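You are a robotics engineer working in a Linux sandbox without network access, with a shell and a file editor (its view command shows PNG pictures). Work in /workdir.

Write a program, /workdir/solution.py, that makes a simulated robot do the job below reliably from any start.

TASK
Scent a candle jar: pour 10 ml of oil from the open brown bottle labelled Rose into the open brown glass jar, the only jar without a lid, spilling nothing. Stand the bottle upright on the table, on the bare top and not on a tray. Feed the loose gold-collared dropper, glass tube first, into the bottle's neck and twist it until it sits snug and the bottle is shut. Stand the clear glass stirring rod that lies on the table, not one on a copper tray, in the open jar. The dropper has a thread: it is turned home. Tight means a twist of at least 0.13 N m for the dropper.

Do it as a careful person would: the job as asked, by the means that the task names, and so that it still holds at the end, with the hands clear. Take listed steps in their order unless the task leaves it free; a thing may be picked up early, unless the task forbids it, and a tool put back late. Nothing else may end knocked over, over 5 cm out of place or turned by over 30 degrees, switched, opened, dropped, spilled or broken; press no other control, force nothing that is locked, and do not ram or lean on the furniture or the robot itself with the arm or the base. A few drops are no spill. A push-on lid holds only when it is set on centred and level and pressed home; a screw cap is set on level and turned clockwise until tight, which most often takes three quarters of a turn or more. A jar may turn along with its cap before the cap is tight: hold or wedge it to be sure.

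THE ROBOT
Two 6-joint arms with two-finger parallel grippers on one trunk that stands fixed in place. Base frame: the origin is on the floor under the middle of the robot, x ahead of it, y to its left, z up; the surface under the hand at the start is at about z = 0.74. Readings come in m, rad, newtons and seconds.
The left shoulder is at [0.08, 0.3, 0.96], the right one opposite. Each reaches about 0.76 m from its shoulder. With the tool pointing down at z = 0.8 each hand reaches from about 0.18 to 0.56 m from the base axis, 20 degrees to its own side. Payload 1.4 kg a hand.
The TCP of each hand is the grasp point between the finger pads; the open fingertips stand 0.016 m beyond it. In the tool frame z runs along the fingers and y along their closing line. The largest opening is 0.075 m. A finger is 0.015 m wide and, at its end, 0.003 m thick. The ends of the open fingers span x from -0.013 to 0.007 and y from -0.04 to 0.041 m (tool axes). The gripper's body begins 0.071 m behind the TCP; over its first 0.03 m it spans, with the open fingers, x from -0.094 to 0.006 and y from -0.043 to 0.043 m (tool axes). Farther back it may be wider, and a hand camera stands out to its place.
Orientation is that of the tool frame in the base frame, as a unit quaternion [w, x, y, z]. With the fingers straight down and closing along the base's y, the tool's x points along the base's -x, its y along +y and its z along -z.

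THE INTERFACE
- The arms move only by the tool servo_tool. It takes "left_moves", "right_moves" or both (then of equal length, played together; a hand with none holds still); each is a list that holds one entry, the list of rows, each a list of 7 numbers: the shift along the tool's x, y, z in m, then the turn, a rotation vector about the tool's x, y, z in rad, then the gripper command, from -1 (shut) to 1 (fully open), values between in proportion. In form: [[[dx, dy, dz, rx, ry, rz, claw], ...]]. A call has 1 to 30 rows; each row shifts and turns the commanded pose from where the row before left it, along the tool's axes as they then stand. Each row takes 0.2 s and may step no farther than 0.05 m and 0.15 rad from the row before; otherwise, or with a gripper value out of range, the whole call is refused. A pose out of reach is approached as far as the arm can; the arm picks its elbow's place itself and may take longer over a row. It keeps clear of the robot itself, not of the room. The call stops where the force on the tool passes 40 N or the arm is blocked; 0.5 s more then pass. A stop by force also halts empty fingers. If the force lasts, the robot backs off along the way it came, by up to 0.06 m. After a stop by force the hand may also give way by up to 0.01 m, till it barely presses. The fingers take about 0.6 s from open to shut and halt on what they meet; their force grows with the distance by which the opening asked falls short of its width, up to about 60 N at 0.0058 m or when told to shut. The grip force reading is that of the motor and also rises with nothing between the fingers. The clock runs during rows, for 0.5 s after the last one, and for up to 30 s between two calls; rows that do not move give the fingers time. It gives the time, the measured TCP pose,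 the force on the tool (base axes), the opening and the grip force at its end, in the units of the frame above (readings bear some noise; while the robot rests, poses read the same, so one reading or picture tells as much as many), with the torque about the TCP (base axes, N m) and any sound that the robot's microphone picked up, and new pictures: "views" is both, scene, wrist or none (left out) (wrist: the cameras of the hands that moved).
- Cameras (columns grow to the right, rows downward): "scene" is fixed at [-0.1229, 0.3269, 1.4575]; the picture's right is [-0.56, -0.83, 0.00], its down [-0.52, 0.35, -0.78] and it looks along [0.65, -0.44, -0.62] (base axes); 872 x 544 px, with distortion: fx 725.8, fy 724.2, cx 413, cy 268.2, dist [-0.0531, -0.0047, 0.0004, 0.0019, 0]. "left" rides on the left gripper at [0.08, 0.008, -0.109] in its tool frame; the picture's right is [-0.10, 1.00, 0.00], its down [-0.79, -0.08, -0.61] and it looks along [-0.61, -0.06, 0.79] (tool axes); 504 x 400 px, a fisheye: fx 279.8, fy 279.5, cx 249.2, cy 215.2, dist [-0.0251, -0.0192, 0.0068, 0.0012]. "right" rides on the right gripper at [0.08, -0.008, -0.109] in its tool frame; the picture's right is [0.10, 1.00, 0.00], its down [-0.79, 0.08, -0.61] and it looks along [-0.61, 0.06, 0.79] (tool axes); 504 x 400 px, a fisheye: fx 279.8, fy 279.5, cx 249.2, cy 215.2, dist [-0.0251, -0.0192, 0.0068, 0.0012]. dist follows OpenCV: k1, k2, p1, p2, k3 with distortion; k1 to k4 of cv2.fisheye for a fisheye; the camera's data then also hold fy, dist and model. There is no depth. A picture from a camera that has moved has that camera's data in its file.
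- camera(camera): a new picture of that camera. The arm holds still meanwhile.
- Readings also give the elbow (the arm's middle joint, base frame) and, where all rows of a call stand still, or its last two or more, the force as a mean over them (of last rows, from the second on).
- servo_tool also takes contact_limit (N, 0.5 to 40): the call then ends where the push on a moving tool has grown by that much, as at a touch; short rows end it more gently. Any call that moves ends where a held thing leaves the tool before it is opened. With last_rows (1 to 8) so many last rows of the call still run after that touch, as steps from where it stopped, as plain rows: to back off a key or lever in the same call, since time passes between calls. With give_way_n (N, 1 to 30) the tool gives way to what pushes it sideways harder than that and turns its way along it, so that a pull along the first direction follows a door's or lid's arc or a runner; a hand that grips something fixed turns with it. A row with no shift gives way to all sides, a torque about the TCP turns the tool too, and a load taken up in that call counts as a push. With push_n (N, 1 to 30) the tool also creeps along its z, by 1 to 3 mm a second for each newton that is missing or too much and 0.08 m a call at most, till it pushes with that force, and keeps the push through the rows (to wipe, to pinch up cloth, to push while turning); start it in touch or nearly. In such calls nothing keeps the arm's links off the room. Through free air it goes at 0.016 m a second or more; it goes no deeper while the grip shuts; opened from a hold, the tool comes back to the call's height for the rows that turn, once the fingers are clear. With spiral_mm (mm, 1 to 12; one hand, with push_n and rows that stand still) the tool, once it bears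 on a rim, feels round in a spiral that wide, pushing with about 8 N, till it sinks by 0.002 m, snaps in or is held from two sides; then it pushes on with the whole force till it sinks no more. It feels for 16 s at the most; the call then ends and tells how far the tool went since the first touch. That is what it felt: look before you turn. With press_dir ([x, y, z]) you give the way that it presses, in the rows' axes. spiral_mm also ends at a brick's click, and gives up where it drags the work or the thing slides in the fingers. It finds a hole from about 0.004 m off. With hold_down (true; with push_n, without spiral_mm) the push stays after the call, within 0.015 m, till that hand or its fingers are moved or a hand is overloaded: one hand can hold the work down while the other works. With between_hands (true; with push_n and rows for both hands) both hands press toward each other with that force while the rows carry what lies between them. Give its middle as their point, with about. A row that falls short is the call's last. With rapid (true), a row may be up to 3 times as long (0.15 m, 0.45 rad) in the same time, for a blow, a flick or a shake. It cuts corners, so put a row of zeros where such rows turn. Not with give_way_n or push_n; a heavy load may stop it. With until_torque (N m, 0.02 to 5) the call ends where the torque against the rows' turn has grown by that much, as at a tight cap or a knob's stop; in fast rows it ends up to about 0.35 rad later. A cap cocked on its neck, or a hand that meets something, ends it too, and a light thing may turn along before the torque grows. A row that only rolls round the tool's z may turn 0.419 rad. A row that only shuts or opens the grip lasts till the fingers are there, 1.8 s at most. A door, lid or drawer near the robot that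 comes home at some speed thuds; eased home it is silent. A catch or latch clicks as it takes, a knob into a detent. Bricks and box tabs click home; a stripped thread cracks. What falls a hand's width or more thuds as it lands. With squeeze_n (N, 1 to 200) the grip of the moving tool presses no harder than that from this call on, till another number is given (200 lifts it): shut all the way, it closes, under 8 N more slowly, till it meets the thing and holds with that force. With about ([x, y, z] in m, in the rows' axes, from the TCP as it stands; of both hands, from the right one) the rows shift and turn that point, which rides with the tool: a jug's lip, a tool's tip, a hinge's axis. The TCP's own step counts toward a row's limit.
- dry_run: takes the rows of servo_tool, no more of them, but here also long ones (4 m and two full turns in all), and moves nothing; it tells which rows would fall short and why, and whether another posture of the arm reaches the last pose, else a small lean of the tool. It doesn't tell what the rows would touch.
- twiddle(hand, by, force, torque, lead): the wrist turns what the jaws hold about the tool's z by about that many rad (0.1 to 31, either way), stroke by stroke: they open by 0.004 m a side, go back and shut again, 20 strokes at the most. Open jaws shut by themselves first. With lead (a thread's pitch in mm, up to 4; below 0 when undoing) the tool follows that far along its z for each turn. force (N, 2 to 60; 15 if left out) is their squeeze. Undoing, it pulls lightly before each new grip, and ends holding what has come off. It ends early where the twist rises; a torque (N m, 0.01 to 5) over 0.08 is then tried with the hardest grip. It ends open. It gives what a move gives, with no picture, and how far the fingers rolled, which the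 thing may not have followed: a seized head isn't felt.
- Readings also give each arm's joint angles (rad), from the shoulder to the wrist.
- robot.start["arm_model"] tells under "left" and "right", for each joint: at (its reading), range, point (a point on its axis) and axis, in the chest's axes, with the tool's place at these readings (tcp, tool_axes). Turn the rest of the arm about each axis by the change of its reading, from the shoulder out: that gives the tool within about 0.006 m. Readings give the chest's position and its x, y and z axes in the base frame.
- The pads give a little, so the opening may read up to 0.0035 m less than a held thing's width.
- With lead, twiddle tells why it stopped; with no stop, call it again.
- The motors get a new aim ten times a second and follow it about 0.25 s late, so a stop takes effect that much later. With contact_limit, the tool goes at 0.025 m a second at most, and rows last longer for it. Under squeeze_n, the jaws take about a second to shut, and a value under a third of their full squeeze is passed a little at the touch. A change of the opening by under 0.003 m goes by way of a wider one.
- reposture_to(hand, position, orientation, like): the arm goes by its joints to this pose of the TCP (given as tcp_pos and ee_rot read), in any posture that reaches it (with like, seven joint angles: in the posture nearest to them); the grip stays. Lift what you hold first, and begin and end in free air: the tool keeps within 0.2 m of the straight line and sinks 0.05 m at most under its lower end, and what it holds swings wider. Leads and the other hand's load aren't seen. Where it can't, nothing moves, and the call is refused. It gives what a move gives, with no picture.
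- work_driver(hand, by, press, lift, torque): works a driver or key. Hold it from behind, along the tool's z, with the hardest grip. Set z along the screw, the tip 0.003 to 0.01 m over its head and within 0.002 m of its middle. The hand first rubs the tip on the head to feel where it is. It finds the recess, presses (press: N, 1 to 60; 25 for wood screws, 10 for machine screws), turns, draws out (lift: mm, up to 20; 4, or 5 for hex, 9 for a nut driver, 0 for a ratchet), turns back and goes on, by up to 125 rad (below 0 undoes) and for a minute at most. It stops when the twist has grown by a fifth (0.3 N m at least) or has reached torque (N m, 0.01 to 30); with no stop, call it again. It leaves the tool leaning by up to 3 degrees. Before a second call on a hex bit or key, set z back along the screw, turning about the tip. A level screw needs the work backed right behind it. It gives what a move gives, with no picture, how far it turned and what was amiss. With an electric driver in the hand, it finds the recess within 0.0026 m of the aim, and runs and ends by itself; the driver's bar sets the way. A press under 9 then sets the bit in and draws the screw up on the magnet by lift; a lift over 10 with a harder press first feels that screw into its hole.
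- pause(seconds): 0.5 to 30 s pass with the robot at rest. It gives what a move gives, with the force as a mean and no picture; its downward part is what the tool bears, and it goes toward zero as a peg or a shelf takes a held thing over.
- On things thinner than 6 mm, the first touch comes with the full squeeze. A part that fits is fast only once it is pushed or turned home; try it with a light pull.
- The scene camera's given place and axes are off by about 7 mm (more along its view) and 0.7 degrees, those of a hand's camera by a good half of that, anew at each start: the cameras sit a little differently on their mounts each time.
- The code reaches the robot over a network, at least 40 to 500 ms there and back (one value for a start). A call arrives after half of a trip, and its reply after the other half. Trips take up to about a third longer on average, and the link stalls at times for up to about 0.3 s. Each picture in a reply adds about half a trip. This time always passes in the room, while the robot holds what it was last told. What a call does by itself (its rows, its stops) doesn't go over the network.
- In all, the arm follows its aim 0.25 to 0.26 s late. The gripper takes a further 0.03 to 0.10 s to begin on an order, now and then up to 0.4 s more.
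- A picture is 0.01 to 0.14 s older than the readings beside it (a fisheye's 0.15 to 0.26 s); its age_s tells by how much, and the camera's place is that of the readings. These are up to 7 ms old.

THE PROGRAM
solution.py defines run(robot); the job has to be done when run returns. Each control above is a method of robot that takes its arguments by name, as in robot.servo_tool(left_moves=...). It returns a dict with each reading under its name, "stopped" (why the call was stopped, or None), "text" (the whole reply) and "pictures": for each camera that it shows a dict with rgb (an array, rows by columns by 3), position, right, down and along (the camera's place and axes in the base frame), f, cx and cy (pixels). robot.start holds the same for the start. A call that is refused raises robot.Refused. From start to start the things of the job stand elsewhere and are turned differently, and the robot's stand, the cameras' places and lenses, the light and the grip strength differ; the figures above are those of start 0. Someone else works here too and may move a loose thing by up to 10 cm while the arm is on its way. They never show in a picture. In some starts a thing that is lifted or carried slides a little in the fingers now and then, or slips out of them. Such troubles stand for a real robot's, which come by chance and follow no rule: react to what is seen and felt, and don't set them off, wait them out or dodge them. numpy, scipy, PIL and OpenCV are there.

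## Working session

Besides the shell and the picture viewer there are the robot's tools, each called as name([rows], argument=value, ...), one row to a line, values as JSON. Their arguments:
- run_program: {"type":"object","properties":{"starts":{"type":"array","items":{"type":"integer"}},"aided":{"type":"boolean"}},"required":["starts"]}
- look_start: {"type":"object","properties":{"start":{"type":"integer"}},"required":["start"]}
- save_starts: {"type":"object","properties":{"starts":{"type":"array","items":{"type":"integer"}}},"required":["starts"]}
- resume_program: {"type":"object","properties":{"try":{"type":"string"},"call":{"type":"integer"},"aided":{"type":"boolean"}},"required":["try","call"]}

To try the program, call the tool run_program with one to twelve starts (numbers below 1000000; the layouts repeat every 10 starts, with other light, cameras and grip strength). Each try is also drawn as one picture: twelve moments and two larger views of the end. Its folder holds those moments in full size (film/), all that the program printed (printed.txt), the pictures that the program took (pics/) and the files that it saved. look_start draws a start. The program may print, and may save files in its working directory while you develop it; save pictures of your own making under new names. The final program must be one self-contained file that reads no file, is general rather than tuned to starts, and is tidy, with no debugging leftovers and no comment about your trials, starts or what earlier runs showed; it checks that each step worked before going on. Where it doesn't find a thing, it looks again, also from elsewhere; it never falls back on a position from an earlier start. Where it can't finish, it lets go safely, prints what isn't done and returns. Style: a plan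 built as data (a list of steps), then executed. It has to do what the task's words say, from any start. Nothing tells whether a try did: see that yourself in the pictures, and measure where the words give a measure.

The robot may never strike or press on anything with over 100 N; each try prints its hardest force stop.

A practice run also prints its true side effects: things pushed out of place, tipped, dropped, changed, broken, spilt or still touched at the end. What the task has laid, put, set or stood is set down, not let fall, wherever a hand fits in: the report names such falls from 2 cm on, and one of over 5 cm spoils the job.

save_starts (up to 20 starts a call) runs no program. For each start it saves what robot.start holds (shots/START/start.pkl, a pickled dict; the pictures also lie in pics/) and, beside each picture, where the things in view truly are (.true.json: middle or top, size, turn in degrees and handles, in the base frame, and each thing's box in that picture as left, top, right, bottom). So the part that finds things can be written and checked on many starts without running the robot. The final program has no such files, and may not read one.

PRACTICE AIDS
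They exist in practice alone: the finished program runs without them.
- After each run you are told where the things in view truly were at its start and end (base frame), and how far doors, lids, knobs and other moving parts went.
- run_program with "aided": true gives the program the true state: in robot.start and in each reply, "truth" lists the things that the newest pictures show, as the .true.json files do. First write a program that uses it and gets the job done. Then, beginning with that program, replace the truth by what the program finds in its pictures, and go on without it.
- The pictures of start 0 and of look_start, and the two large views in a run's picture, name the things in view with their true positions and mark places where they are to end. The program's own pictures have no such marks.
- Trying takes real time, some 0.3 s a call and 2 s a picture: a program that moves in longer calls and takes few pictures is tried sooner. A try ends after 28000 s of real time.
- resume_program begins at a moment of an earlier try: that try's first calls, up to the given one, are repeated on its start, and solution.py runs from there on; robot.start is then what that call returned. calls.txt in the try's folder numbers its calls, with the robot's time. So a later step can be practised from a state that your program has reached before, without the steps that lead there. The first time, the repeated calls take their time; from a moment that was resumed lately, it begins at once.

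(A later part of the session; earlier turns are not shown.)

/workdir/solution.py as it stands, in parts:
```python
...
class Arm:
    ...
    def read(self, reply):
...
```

```bash
cd /workdir/dev; cat vision.py; cat sv.py
```

```text
from motion import *  # DEV

FOOT = TABLE + 0.0015
TRAY_RIM = TABLE + 0.016
FARTHEST = 0.65
BORE = 0.0135
JAR_FLOOR = 0.005


def sample(image, pixels):
    """The image's values at the pixels; zero outside it."""
    flat = np.asarray(pixels, np.float32).reshape(-1, 2)
    rows = np.resize(flat, (len(flat) // 1024 + 1, 1024, 2))
    values = cv2.remap(image, rows, None, cv2.INTER_LINEAR)
    return values.reshape(-1, *image.shape[2:])[:len(flat)].reshape(*np.shape(pixels)[:-1], *image.shape[2:])


def cover(view, bodies, grow=0):
    """Marks the pixels that convex bodies, each given by its corners, take up."""
    mask = np.zeros(view.rgb.shape[:2], np.uint8)
    for corners in bodies:
        pixels = np.clip(view.project(corners), -2000, 2000)
        cv2.fillConvexPoly(mask, cv2.convexHull(np.round(pixels * 16).astype(np.int32)), 1, shift=4)
    return cv2.dilate(mask, np.ones((2 * grow + 1, 2 * grow + 1))) > 0


def hand_bodies(opening):
    """Convex pieces of the gripper in the tool frame, as its own camera sees them."""
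    tip = [[0.005, 0, 0.016], [0.005, 0.0045, 0.016]]
    waist = [[0.006, 0, -0.02], [0.006, 0.0145, -0.02]]
    root = [[0.006, 0.0255, -0.045], [0.006, 0.028, -0.062], [0.006, 0.02, -0.075], [0.006, 0, -0.075]]
    back = [[-0.055, 0, -0.06], [-0.013, 0, 0.008]]
    finger = [np.array(corners) + [0, opening / 2, 0] for corners in (tip + waist + back, waist + root + back)]
    body = [[0.006, y, z] for y in (-0.045, 0, 0.045) for z in (-0.0705, -0.11)]
    return [*finger, *(corners * [1, -1, 1] for corners in finger), np.array(body)]


def ramp(value, low, high):
    return np.clip((value - low) / (high - low), 0, 1)


def develop(view, opening=None):
    """Adds to a view which of its pixels see past the hand, and its colours as shares of the table's."""
    view.free = np.ones(view.rgb.shape[:2], bool)
    if view.side:
        radius = np.linalg.norm(np.dstack(np.indices(view.free.shape)[::-1]) - view.centre, axis=-1)
        view.free = (radius < 0.99 * view.focal[0]) & ~cover(view, [apply(view.tool, body) for body in hand_bodies(opening)], 2)
    colours = view.rgb[::4, ::4][view.free[::4, ::4]].astype(np.float32)
    light = colours[colours.sum(1) > np.percentile(colours.sum(1), 40)]
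    view.colour = (view.rgb / np.median(light, axis=0)).astype(np.float32)
    return view


def gold(view):
    red, green, blue = cv2.GaussianBlur(view.colour, (0, 0), 1.2).transpose(2, 0, 1) + 0.02
    return ramp(green / blue, 1.25, 1.6) * ramp(red / green, 1.6, 1.45) * ramp(red / green, 1.05, 1.15) * ramp(green, 0.25, 0.35)


class Solid:
    """A body of revolution about its z axis; the profile lists (height, radius) from its foot up."""

    def __init__(self, profile):
        self.profile = np.array(profile, float)
        self.radius, self.height = self.profile[:, 1].max(), self.profile[-1, 0]

    def rings(self, pose, count=24):
        around = np.array([heading(angle) for angle in np.linspace(0, 2 * np.pi, count, endpoint=False)])
        return apply(pose, self.profile[:, None, 1:] * around + self.profile[:, None, :1] * UP)

    def mask(self, view, pose, grow=0):
        rings = self.rings(pose)
        steps = np.concatenate([np.linspace(low, high, 4) for low, high in zip(rings, rings[1:])])
        return cover(view, np.concatenate([steps[:-1], steps[1:]], 1), grow)

    def outline(self, view, pose, spacing=0.0015):
        """Points of the silhouette in the solid's frame, their pixels, and the outward ways in the picture."""
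        eye = apply(inverse(pose), view.pose[:3, 3])
        away, facing = np.hypot(*eye[:2]), bearing(eye)
        corners = np.vstack([self.profile[0] * [1, 0], self.profile, self.profile[-1] * [1, 0]])
        faces = unit(np.diff(corners, axis=0))
        lit = ((corners[1:, 1] * faces[:, 0] + (eye[2] - corners[1:, 0]) * faces[:, 1]) / (away * faces[:, 0] + 1e-9))
        lit = np.arccos(np.clip(lit, -1, 1))
        knots = np.c_[np.repeat(self.profile, 2, 0), np.repeat(lit, 2)[1:-1]]
        runs = []
        for start, end in zip(knots, knots[1:]):
            count = int(round(np.linalg.norm((end - start) * [1, 1, start[1]]) / spacing))
            runs += [start + np.outer([(i + 0.5) / count, (i + 0.51) / count], end - start) for i in range(count)]
        if not runs:
            return np.zeros((0, 3)), np.zeros((0, 2)), np.zeros((0, 2))
        height, radius, angle = np.concatenate([runs, np.array(runs)[:, ::-1] * [1, 1, -1]]).transpose(2, 0, 1)
        points = np.dstack([radius * np.cos(facing + angle), radius * np.sin(facing + angle), height])
        pixels, ahead = view.project(apply(pose, points)).transpose(1, 0, 2)
        outward = unit(ahead - pixels)[:, ::-1] * [-1, 1]
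        clear = (view.free & ~self.mask(view, pose)).astype(np.float32)
        keep = (sample(clear, pixels + 2.5 * outward) > 0.9) & (sample(view.free.astype(np.float32), pixels - 2 * outward) > 0.9)
        if view.pose[2, 3] < TABLE + 0.09:
            keep &= apply(pose, points[:, 0])[:, 2] > TRAY_RIM
        return points[keep, 0], pixels[keep], outward[keep]

    def balls(self, pose):
        heights = np.linspace(self.profile[0, 0] + 0.004, self.height - 0.004, 10)
        return np.c_[apply(pose, heights[:, None] * UP), np.interp(heights, *self.profile.T)]


JAR = Solid([(0, 0.033), (0.004, 0.036), (0.069, 0.036), (0.073, 0.0335), (0.0855, 0.0335)])
BOTTLE = Solid([(0, 0.015), (0.002, 0.0165), (0.0615, 0.0165), (0.0665, 0.0138), (0.0697, 0.009), (0.0715, 0.0097),
                (0.074, 0.0094), (0.0747, 0.0082), (0.0895, 0.0082)])
COLLAR = Solid([(-0.0093, 0.0103), (0.0085, 0.0103), (0.0093, 0.0095)])
TUBE = Solid([(-0.0735, 0.0012), (-0.06, 0.0033), (-0.014, 0.0033)])
DROPPER = Solid([*TUBE.profile, (-0.0094, 0.0033), *COLLAR.profile, (0.012, 0.0056), (0.028, 0.0056), (0.0315, 0.003)])
ROD = Solid([(-0.062, 0.002), (-0.059, 0.004), (0.059, 0.004), (0.062, 0.002)])


def darkness(view):
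    red, green, blue = cv2.GaussianBlur(view.colour, (0, 0), 1.2).transpose(2, 0, 1) + 0.02
    return ramp(red + green, 0.85, 0.45) * (0.4 + 0.6 * ramp(2 * red / (green + blue), 1.05, 1.25))


def grid(middle, reach, pitch):
    xs, ys = (np.arange(centre - span, centre + span, pitch) for centre, span in zip(middle[:2], np.broadcast_to(reach, 2)))
    return np.stack(np.meshgrid(xs, ys, middle[2], indexing="ij"), -1).reshape(-1, 3)


def find_standing(solid, views, middle, reach, taken):
    """The likeliest poses of a standing dark solid, each with a score from 0 to 1."""
    spots, heights = grid(middle, reach, 0.005), np.linspace(0.1, 0.92, 8) * solid.height
    radii = np.interp(heights, *solid.profile.T)
    inner = np.vstack([np.c_[heights, share * radii] for share in (-0.65, 0, 0.65)])
    outer = np.vstack([np.c_[heights, sign * (radii + 0.005)] for sign in (-1, 1)])
    sums, counts = np.zeros((2, len(spots))), np.zeros((2, len(spots)))
    for view in views:
        free = np.logical_and.reduce([view.free] + [~other.mask(view, pose, 2) for other, pose in taken])
        layers = np.dstack([darkness(view) * free, free]).astype(np.float32)
        sight = spots - view.pose[:3, 3]
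        across, weight = unit(cross(UP, sight)), np.minimum(1, 0.3 / np.linalg.norm(sight, axis=1))
        for k, marks in enumerate((inner, outer)):
            points = spots[:, None] + marks[:, :1] * UP + marks[:, 1:] * across[:, None]
            if k:
                past = spots + (solid.height + 0.004) * UP + (solid.profile[-1, 1] + 0.004) * cross(across, UP)
                points = np.concatenate([points, np.repeat(past[:, None], 4, 1)], 1)
            dark, seen = sample(layers, view.project(points)).mean(1).T
            sums[k] += weight * dark
            counts[k] += weight * seen
    score = (sums[0] / (counts[0] + 1e-3) - sums[1] / (counts[1] + 1e-3)) * ramp(counts.min(0), 0, 0.5 * len(views) ** 0.5)
    for _ in range(6):
        best = spots[score.argmax()]
        yield frame(None, best), float(score.max())
        score[np.linalg.norm(spots - best, axis=1) < 0.009] = 0


def dark_edge(view):
    return view.colour.mean(-1)


def fit(parts, views, pose, spread, reaches=(8, 5, 3, 3)):
    """Moves a body onto the edges of its parts, each a solid and a picture that is lower inside it than outside.

    Gives the pose and the share of the outline that lies on edges."""
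    spread, change, agreed = np.asarray(spread), np.zeros(6), 0.0
    layers = [(solid, view, cv2.GaussianBlur(layer(view), (0, 0), 0.7)) for solid, layer in parts for view in views]

    def placed(change):
        return frame(turn(change[:3] * spread[:3]) @ pose[:3, :3], pose[:3, 3] + change[3:] * spread[3:])

    def misses(change):
        return np.concatenate([np.sum((view.project(apply(placed(change), points)) - edges) * outward, 1)
                               for view, points, edges, outward in marks])

    for reach in reaches:
        marks, total, offsets = [], 0, np.arange(-reach - 1, reach + 1.01, 0.25)
        for solid, view, layer in layers:
            points, pixels, outward = solid.outline(view, placed(change))
            if len(points):
                values = sample(layer, pixels[:, None] + offsets[:, None] * outward[:, None])
                rise = values[:, 8:] - values[:, :-8]
                best = (rise * np.exp(-0.5 * (offsets[4:-4] / reach) ** 2)).argmax(1)
                good = (rise.max(1) > 0.03) & (best > 0) & (best < rise.shape[1] - 1)
                marks.append((view, points[good], (pixels + offsets[4 + best, None] * outward)[good], outward[good]))
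                total += len(points)
        if total < 15:
            return pose, 0.0
        for _ in range(3):
            weight = 0.7 / np.sqrt(1 + (misses(change) / (0.25 * reach)) ** 2)
            change = least_squares(lambda change: np.r_[misses(change) * weight, change], change, max_nfev=3).x
        agreed = np.sum(abs(misses(change)) < 1.2) / total
    return placed(change), float(agreed)


STANDING = [0.1 * DEG, 0.1 * DEG, 0, 0.01, 0.01, 0.001]
HELD = [3 * DEG] * 3 + [0.004] * 3
LYING = [4 * DEG, 4 * DEG, 10 * DEG, 0.01, 0.01, 0.001]


def along(point, axis):
    """A pose at the point whose z runs along the axis."""
    x = unit(cross(UP if abs(unit(axis)[2]) < 0.9 else [0, 1, 0], axis))
    return frame(np.column_stack([x, cross(unit(axis), x), unit(axis)]), point)


def blueness(view):
    red, green, blue = view.colour.transpose(2, 0, 1)
    return blue - (red + green) / 2


def tube_edge(view):
    return view.colour[..., 2] + 2 * blueness(view)


def pooled(views, layer, points):
    """A layer's mean over the views that see each point, and how many do."""
    seen = sum(sample(np.dstack([layer(view) * view.free, view.free]).astype(np.float32), view.project(points)) for view in views)
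    return seen[..., 0] / (seen[..., 1] + 1e-3), seen[..., 1]


def find_dropper(solid, views, middle, reach, taken):
    """The lying dropper's likeliest pose, by its gold collar and the yellowish tube, with a score from 0 to 1."""
    spots = grid(middle, reach, 0.004)
    patch = 0.005 * np.array([heading(angle) for angle in np.arange(0, 360, 45) * DEG])
    golden = pooled(views, gold, spots[:, None] + patch)[0].mean(1) - pooled(views, gold, spots[:, None] + 4.5 * patch)[0].mean(1)
    ways = np.array([heading(angle) for angle in np.arange(0, 360, 2) * DEG])
    steps, best = np.arange(0.016, 0.062, 0.003)[:, None], (np.eye(4), 0.0)
    for _ in range(5):
        near = np.linalg.norm(spots - spots[golden.argmax()], axis=1) < 0.025
        strength = golden.max()
        if strength < 0.15:
            break
        centre = spots[near & (golden > 0.7 * strength)].mean(0)
        golden[near] = 0
        lines = np.array([centre + steps * ways[:, None] + side * cross(UP, ways)[:, None] for side in (0, -0.007, 0.007)])
        values, seen = pooled(views, lambda view: cv2.GaussianBlur(tube_edge(view), (0, 0), 1), lines)
        seen = seen.min(0) > 0.5
        tube = (ramp(values[1:].min(0) - values[0], 0, 0.2) * seen).sum(1) / np.maximum(seen.sum(1), 10)
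        if min(1, 2 * strength) * tube.max() > best[1]:
            best = along(centre, -ways[tube.argmax()]), float(min(1, 2 * strength) * tube.max())
    yield best


def find_rod(solid, views, middle, reach, taken):
    """The lying rod's likeliest pose, by two faint edges with calm table beside them, with a score from 0 to 1."""
    size = int(2000 * reach)
    points = np.dstack([*((np.indices((size, size))[::-1] - size / 2) / 1000), np.zeros((size, size))]) + middle
    maps, weights = np.zeros((size, size, 3), np.float32), np.zeros((size, size, 1), np.float32)
    for view in views:
        light = cv2.GaussianBlur(view.colour.mean(-1), (0, 0), 0.6)
        free = np.logical_and.reduce([view.free] + [~other.mask(view, pose, 3) for other, pose in taken])
        flat = sample(np.dstack([np.log(light + 0.05), free]).astype(np.float32), view.project(points))
        distance = np.linalg.norm(points - view.pose[:3, 3], axis=-1)
        weight = (cv2.erode(flat[..., 1], np.ones((7, 7))) * ramp(distance, 0.42, 0.22) * (points[..., 0] < FARTHEST))[..., None]
        light = cv2.GaussianBlur(flat[..., 0], (0, 0), 1)
        slope = np.dstack(np.gradient(light)[::-1])
        ground = cv2.morphologyEx(cv2.morphologyEx(light, cv2.MORPH_OPEN, np.ones((6, 6))), cv2.MORPH_CLOSE, np.ones((17, 17)))
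        harsh = np.maximum(ramp(ground - light, 0.17, 0.3), ramp(light, -0.5, -0.8))
        maps += weight * np.dstack([slope / np.maximum(np.linalg.norm(slope, axis=-1, keepdims=True), 0.012), harsh])
        weights += weight
    maps, best = maps / np.maximum(weights, 0.3), (np.eye(4), 0.0)
    harsh = cv2.dilate(maps[..., 2], np.ones((7, 7)))
    busy = cv2.blur(ramp(np.linalg.norm(maps[..., :2], axis=-1), 0.5, 1), (7, 7))
    for degrees in np.arange(0, 180, 1.5):
        warp, way = cv2.getRotationMatrix2D((size / 2, size / 2), degrees, 1), heading(degrees * DEG)
        layers = np.dstack([maps[..., :2] @ cross(UP, way)[:2].astype(np.float32), harsh, busy])
        rise, dark, stir = cv2.split(cv2.blur(cv2.warpAffine(layers, warp, (size, size)), (119, 1)))
        score = np.minimum(np.roll(rise, -4, 0), -np.roll(rise, 4, 0)) - dark - 0.4 * (np.roll(stir, 13, 0) + np.roll(stir, -13, 0))
        _, top, _, cell = cv2.minMaxLoc(score)
        if top > best[1]:
            offset = (cv2.invertAffineTransform(warp) @ [*cell, 1] - size / 2) / 1000
            best = along(np.r_[offset, 0] + middle, way), top
    yield best


def rod_edge(view):
    return 2 * cv2.morphologyEx(cv2.GaussianBlur(view.colour.mean(-1), (0, 0), 0.6), cv2.MORPH_OPEN, np.ones((5, 5)))


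Kind = namedtuple("Kind", "solid parts search rest spread least sure width")
KINDS = {
    "jar": Kind(JAR, [(JAR, dark_edge)], find_standing, FOOT, STANDING, 0.4, 0.4, 0.072),
    "bottle": Kind(BOTTLE, [(BOTTLE, dark_edge)], find_standing, FOOT, STANDING, 0.3, 0.4, 0.031),
    "dropper": Kind(DROPPER, [(COLLAR, blueness), (TUBE, tube_edge)], find_dropper, TABLE + 0.0103, LYING, 0.3, 0.4, 0.0195),
    "rod": Kind(ROD, [(ROD, rod_edge)], find_rod, TABLE + 0.004, LYING, 0.2, 0.25, 0.0065),
}


def bare_room(views, points):
    """For a square grid of points on the table, how far each is from anything but bare table top."""
    def marked(view):
        colour = cv2.GaussianBlur(view.colour, (0, 0), 1.5)
        light = colour.mean(-1)
        rough = cv2.morphologyEx(np.log(light + 0.05), cv2.MORPH_GRADIENT, np.ones((3, 3)))
        return (np.ptp(colour, axis=-1) > 0.2 * light) | (light < 0.5) | (rough > 0.12)

    share, seen = pooled(views, marked, points)
    pitch = np.linalg.norm(points[0, 1] - points[0, 0])
    return pitch * cv2.distanceTransform(((share < 0.5) & (seen > 0.5)).astype(np.uint8), cv2.DIST_L2, 5)


def label_bearing(views, pose):
    """Which way the standing bottle's white label faces."""
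    ways = np.array([heading(angle) for angle in np.arange(0, 360, 10) * DEG])
    points = pose[:3, 3] + BOTTLE.radius * ways + np.linspace(0.022, 0.04, 7)[:, None, None] * UP
    votes = np.zeros(len(ways))
    for view in views:
        white = sample(((ramp(view.colour.mean(-1), 0.25, 0.5) - 0.4) * view.free).astype(np.float32), view.project(points))
        votes += white.mean(0) * ramp(ways @ unit(view.pose[:3, 3] - pose[:3, 3]), 0.15, 0.4)
    return 10 * DEG * ((ways @ ways.T > np.cos(75 * DEG)) @ votes).argmax()


def collar_height(view, bottle):
    """How high above the bottle's foot the middle of the gold collar is; None where none shows."""
    heights, toward = np.arange(0.06, 0.125, 0.0005), bearing(view.pose[:3, 3] - bottle[:3, 3])
    around = COLLAR.radius * np.array([heading(toward + angle * DEG) for angle in range(-50, 51, 10)])
    golden = sample(gold(view), view.project(bottle[:3, 3] + around[:, None] + heights[:, None] * UP)).mean(0)
    golden = np.convolve(ramp(golden, 0.1, 0.4), np.hanning(45) ** 0.5, "same")
    return float(heights[golden.argmax()]) if golden.max() > 12 else None


def oil_level(view, bottle, low, high):
    """The height in the upright bottle below which it is greyer than above; None where no such edge shows."""
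    heights, away = np.arange(low, high, 0.0002), bearing(-apply(inverse(bottle), view.pose[:3, 3]))
    rim = BORE * np.array([heading(away + angle * DEG) for angle in range(-56, 57, 2)])
    points = rim + heights[:, None, None, None] * UP + np.linspace(-0.002, 0.002, 8)[:, None, None] * UP
    red, green, blue = np.sqrt(view.colour).transpose(2, 0, 1)
    clear = cv2.erode((cv2.blur(view.colour[..., 2], (3, 3)) < 0.3).astype(np.uint8), np.ones((5, 5)))
    layers = np.dstack([green + 0.4 * blue - 0.65 * red, clear])
    grey, clear = sample(layers, view.project(apply(bottle, points))).transpose(3, 0, 1, 2)
    steps, clear = grey[:, :4].mean(1) - grey[:, 4:].mean(1), clear.min(1)
    edges = (steps * clear).sum(1) / np.maximum(clear.sum(1), 15)
    log("level", 1000 * heights[edges.argmax()], edges.max())  # LOG
    return float(heights[edges.argmax()]) if edges.max() > 0.02 else None


def rod_in_jar(views, jar):
    """How much lighter than the dark glass beside it the likeliest rod that leans in the jar is, in all views."""
    ways = np.array([heading(angle) for angle in np.arange(0, 360, 6) * DEG])
    feet = grid(JAR_FLOOR * UP, 0.029, 0.004)
    feet = feet[np.linalg.norm(feet[:, :2], axis=1) < 0.03][:, None, None]
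    tops = (0.028 * ways + JAR.height * UP)[:, None]
    points, contrasts = jar[:3, 3] + feet + np.linspace(0.25, 0.95, 15)[:, None] * (tops - feet), []
    for view in views:
        light = cv2.GaussianBlur(np.sqrt(view.colour.mean(-1)), (0, 0), 1) * view.free
        beside = 0.0065 * unit(cross(tops - feet, points - view.pose[:3, 3]))
        middle, *sides = (sample(light, view.project(points + side * beside)) for side in (0, -1, 1))
        contrasts.append(np.clip(middle - np.maximum(*sides), -0.03, 0.05).mean(-1))
    return float(np.mean(contrasts, 0).max())
"""sv.py RUN:k[:name] ...  -> crops of shots with outlines"""
from vt import *
C={}; ims=[]
size=int(os.environ.get('S',330))
for a in sys.argv[1:]:
    r,ks,*nm=a.split(':'); r=glob.glob(f'/workdir/runs/{r.replace("_","_start")}')[0]
    if r not in C: C[r]=load(r+'/shots.pkl',space=globals())
    for k in ks.split(','):
        tag,v,t,e=C[r][int(k)]; develop(v,e['width'])
        if not nm: ims.append(lab(v.rgb[::-1,::-1],k)); continue
        n=nm[0].rstrip('!'); p=e['poses'][n]
        for h in e['hold'].values():
            if h[0]==n: p=h[2]@h[1]
        if nm[0][-1]=='!': v.free[:]=False
        ims.append(lab(crop(v,[(KINDS[n].solid,p)],size),k))
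sheet(ims,int(os.environ.get('C',min(len(ims),5))))
```

```bash
cd /workdir/dev; cat > build.py <<'E'
import sys
args=[a for a in sys.argv[1:] if a!='--final']; final='--final' in sys.argv
out=[]
for f in args:
    out.append(''.join(l for l in open(f'/workdir/dev/{f}.py') if '# DEV' not in l and not (final and '# LOG' in l)).strip('\n'))
open('/workdir/solution.py','w').write('\n\n\n'.join(out)+'\n')
E
python3 build.py base survey motion vision job devtools x e7; python3 -c "import ast;ast.parse(open('/workdir/solution.py').read())"; cat survey.py; nproc; df -h /workdir | tail -1
```

```text
from base import *  # DEV


class Plan:
    """A picture redrawn as seen straight from above, at the height of the table."""

    PITCH = 0.0015
    CORNER = np.array([0.1, -0.7])
    SHAPE = (560, 930)
    GRID = np.dstack([*(np.indices(SHAPE) * PITCH + CORNER[:, None, None]), np.full(SHAPE, TABLE)])

    def __init__(self, view):
        self.view, self.pose = view, view.pose.copy()
        grey = cv2.cvtColor(view.rgb, cv2.COLOR_RGB2GRAY).astype(np.float32)
        dark = (cv2.blur(grey, (3, 3)) < 0.5 * np.percentile(grey, 75)).astype(np.uint8)
        dark = cv2.dilate(cv2.morphologyEx(dark, cv2.MORPH_OPEN, np.ones((9, 9))), np.ones((5, 5)))
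        pixels = view.project(self.GRID).astype(np.float32)
        flat = cv2.remap(np.log(grey + 20), pixels, None, cv2.INTER_LINEAR, borderMode=cv2.BORDER_REPLICATE)
        seen = cv2.remap(1 - dark, pixels, None, cv2.INTER_NEAREST)
        seen &= np.sum((self.GRID - self.pose[:3, 3]) ** 2, -1) < 0.0032 * view.focal[0] * (self.pose[2, 3] - TABLE)
        self.detail = cv2.GaussianBlur(flat, (0, 0), 0.9) - cv2.GaussianBlur(flat, (0, 0), 4)
        self.usable = cv2.erode(seen, np.ones((21, 21)), borderValue=0) & (cv2.blur(abs(self.detail), (15, 15)) > 0.01)

    def rays(self, cells):
        points = np.c_[cells[:, ::-1] * self.PITCH + self.CORNER, np.full(len(cells), TABLE)]
        return unit(apply(inverse(self.pose), points))

    @staticmethod
    def track(first, second, cells, half, reach):
        """Where patches of the first drawing lie in the second."""
        found, edge = [], half + reach
        for x, y in cells.astype(int):
            window = second[max(y - edge, 0):y + edge + 1, max(x - edge, 0):x + edge + 1]
            if min(window.shape) <= 2 * edge:
                continue
            score = cv2.matchTemplate(window, first[y - half:y + half + 1, x - half:x + half + 1], cv2.TM_CCOEFF_NORMED)
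            _, best, _, (i, j) = cv2.minMaxLoc(score)
            if best < 0.65 or min(i, j) == 0 or max(i, j) == 2 * reach:
                continue
            s = score[j - 1:j + 2, i - 1:i + 2].astype(float)
            mixed = (s[2, 2] + s[0, 0] - s[0, 2] - s[2, 0]) / 4
            curve = np.array([[s[1, 2] + s[1, 0] - 2 * best, mixed], [mixed, s[2, 1] + s[0, 1] - 2 * best]])
            if np.linalg.eigvalsh(curve)[1] < -0.02:
                fine = np.linalg.solve(curve, [s[1, 0] - s[1, 2], s[0, 1] - s[2, 1]]) / 2
                found.append([[x, y], fine + [x + i - reach, y + j - reach]])
        return np.array(found, float).reshape(-1, 2, 2).transpose(1, 0, 2)

    def match(self, other):
        """Pairs of rays, one of each camera, that meet the same spots of the table; or None."""
        cells = cv2.goodFeaturesToTrack(np.tanh(20 * self.detail), 150, 0.01, 8, mask=self.usable & other.usable, blockSize=9)
        if cells is None:
            return None
        warp = np.eye(3)
        for half, reach, slack in ((13, 34, 1.5), (10, 4, 0.5)):
            second = cv2.warpPerspective(other.detail, warp, self.SHAPE[::-1], flags=cv2.INTER_CUBIC | cv2.WARP_INVERSE_MAP)
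            here, there = self.track(self.detail, second, cells[:, 0], half, reach)
            if len(here) < 16:
                return None
            there = cv2.perspectiveTransform(there[None].copy(), warp)[0]
            warp, good = cv2.findHomography(here.copy(), there, cv2.RANSAC, slack)
            if warp is None or good.sum() < 16:
                return None
        good = good.ravel() > 0
        return (self.rays(here[good]), other.rays(there[good])) if good.mean() > 0.4 else None


class Survey:
    """Finds the errors of both arms and all cameras from the flat print that the pictures share."""

    PLAY = np.array([0.08, 0.05, 0.05, 0.08, 0.08, 0.08]) * DEG
    SCENE = np.r_[[0.7 * DEG] * 3, [0.008] * 3]
    PRINT = TABLE + 0.0005

    def __init__(self, chains, mounts):
        self.chains, self.given_mounts = chains, mounts
        self.views, self.plans, self.pairs, self.tips = [], [], [], {}

    def mount(self, side):
        error = self.chains[side].errors[Chain.MOUNT]
        return self.given_mounts[side] @ frame(turn(error[:3]), error[3:])

    def place(self, view):
        """Sets the view's pose, and how that changes with the arm's errors and with its own."""
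        if view.side is None:
            view.pose = frame(turn(view.own[:3]) @ view.given[:3, :3], view.given[:3, 3] + view.own[3:])
            view.change = np.hstack([np.zeros((6, len(Chain.USUAL))), np.eye(6)])
            return
        chain = self.chains[view.side]
        view.tool, points, axes = chain.actual(view.joints, view.play + view.own)
        view.pose = view.tool @ self.mount(view.side)
        rot, pos, zero = view.pose[:3, :3], view.pose[:3, 3], np.zeros((3, 3))
        joints = np.vstack([axes.T, cross(axes, pos - points).T])
        base = np.block([[np.eye(3), zero], [cross(np.eye(3), pos - points[0]).T, np.eye(3)]])
        links = np.vstack([np.zeros((3, 4)), unit(np.diff(points[1:], axis=0)).T])
        mount = np.block([[rot, zero], [zero, rot]])
        view.change = np.hstack([joints, joints * chain.load(view.joints), mount, base, links, joints])

    def view(self, picture, side=None, joints=None, play=0.0):
        view = View(picture)
        view.side, view.given, view.own, view.play = side, view.pose, np.zeros(6), play
        if side:
            chain = self.chains[side]
            exact = chain.solve(view.given @ inverse(self.given_mounts[side]), joints, chain.reported)
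            view.joints = joints if exact is None else exact
        self.place(view)
        return view

    def add(self, *views):
        """Ties the views to earlier ones and fits all errors anew."""
        found = []
        for view in views:
            plan = Plan(view)
            shared = np.array([cv2.countNonZero(plan.usable & other.usable) for other in self.plans])
            ranked = {side: [k for k in np.argsort(-shared) if self.views[k].side == side] for side in (*SIDES, None)}
            for index in [k for side, ks in ranked.items() for k in ks[:3 if side == view.side else 2]]:
                rays = plan.match(self.plans[index]) if shared[index] > 1000 else None
                if rays is not None:
                    found.append((len(self.views), index, *rays))
            self.views.append(view)
            self.plans.append(plan)
        for pair in sorted(found, key=lambda pair: -len(pair[2])):
            self.tie(pair)

    def tie(self, pair):
        """Keeps a pair of views' matches if they agree with all that is known."""
        state, before = self.state(), self.refine()
        self.pairs.append(pair)
        for scale in (100, 100, 3, 0.5, 0.3):
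            after = self.refine(scale)
        if after - before > 35 + 0.5 * len(pair[2]):
            self.pairs.pop()
            self.restore(state)

    def tied(self, side):
        """How many of this hand's views are tied to others."""
        return len({k for pair in self.pairs for k in pair[:2] if self.views[k].side == side})

    def state(self):
        return np.concatenate([self.chains[s].errors - Chain.USUAL for s in SIDES] + [v.own for v in self.views])

    def restore(self, state):
        count = 2 * len(Chain.USUAL)
        for side, errors in zip(SIDES, state[:count].reshape(2, -1)):
            self.chains[side].errors = Chain.USUAL + errors
        for view, own in zip(self.views, state[count:].reshape(-1, 6)):
            view.own = own
            self.place(view)

    def footprints(self, view, rays):
        """Where rays meet the table, how that changes with the camera's pose, and a pixel's size there."""
        rays = rays @ view.pose[:3, :3].T
        reach = rays * ((self.PRINT - view.pose[2, 3]) / rays[:, 2:])
        slide = np.eye(3)[:2] - (rays[:, :2] / rays[:, 2:])[..., None] * UP
        swing = cross(np.eye(3), reach[:, None]).transpose(0, 2, 1)
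        size = np.linalg.norm(reach, axis=1) / np.sqrt(abs(rays[:, 2])) / view.focal[0]
        return (view.pose[:3, 3] + reach)[:, :2], np.concatenate([slide @ swing, slide], -1), size

    def refine(self, newest_scale=0.3):
        """One robust Gauss-Newton step; gives the misfit before it."""
        count = len(Chain.USUAL)
        arm_slots = {"left": np.arange(count), "right": count + np.arange(count), None: np.arange(count)}
        spread = np.concatenate([Chain.SPREAD] * 2 + [self.PLAY if v.side else self.SCENE for v in self.views])
        state = self.state()
        normal, slope, misfit = np.diag(spread ** -2.0), state / spread ** 2, np.sum((state / spread) ** 2)
        change = np.zeros((6 * len(self.views), len(state)))
        for i, view in enumerate(self.views):
            change[6 * i:6 * i + 6, np.r_[arm_slots[view.side], 2 * count + 6 * i + np.arange(6)]] = view.change
        pose_normal, pose_slope = np.zeros((len(change), len(change))), np.zeros(len(change))
        for (i, j, first, second), scale in zip(self.pairs, [0.3] * (len(self.pairs) - 1) + [newest_scale]):
            ends = [self.footprints(self.views[k], rays) for k, rays in ((i, first), (j, second))]
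            miss, size = ends[0][0] - ends[1][0], np.hypot(ends[0][2], ends[1][2])
            jac = np.concatenate([ends[0][1], -ends[1][1]], -1)
            for column, k, end in zip((5, 11), (i, j), ends):
                jac[..., column] -= miss * ((end[2] / size) ** 2 / (self.views[k].pose[2, 3] - TABLE))[:, None]
            pixels = np.linalg.norm(miss, axis=1) / size
            weight = 1 / (0.3 * size * np.sqrt(1 + (pixels / scale) ** 2))
            misfit += np.sum(np.log1p((pixels / 0.3) ** 2))
            jac, slots = (jac * weight[:, None, None]).reshape(-1, 12), np.r_[6 * i:6 * i + 6, 6 * j:6 * j + 6]
            pose_normal[np.ix_(slots, slots)] += jac.T @ jac
            pose_slope[slots] += jac.T @ (miss * weight[:, None]).ravel()
        normal += change.T @ pose_normal @ change
        slope += change.T @ pose_slope
        for side, (view, points, pixels) in self.tips.items():
            mount, slots = self.mount(side), arm_slots[side][Chain.MOUNT]
            at = view.project(points, mount).ravel()
            jac = np.array([view.project(points, mount @ frame(turn(d[:3]), d[3:])).ravel() - at for d in np.eye(6) * 1e-4]).T / 1e-4
            normal[np.ix_(slots, slots)] += jac.T @ jac / 0.5 ** 2
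            slope[slots] += jac.T @ (at - pixels.ravel()) / 0.5 ** 2
            misfit += np.sum((at - pixels.ravel()) ** 2) / 0.5 ** 2
        self.restore(state - np.linalg.solve(normal, slope))
        return misfit
2
/dev/vda        252G  4.8G   77G   6% /
```

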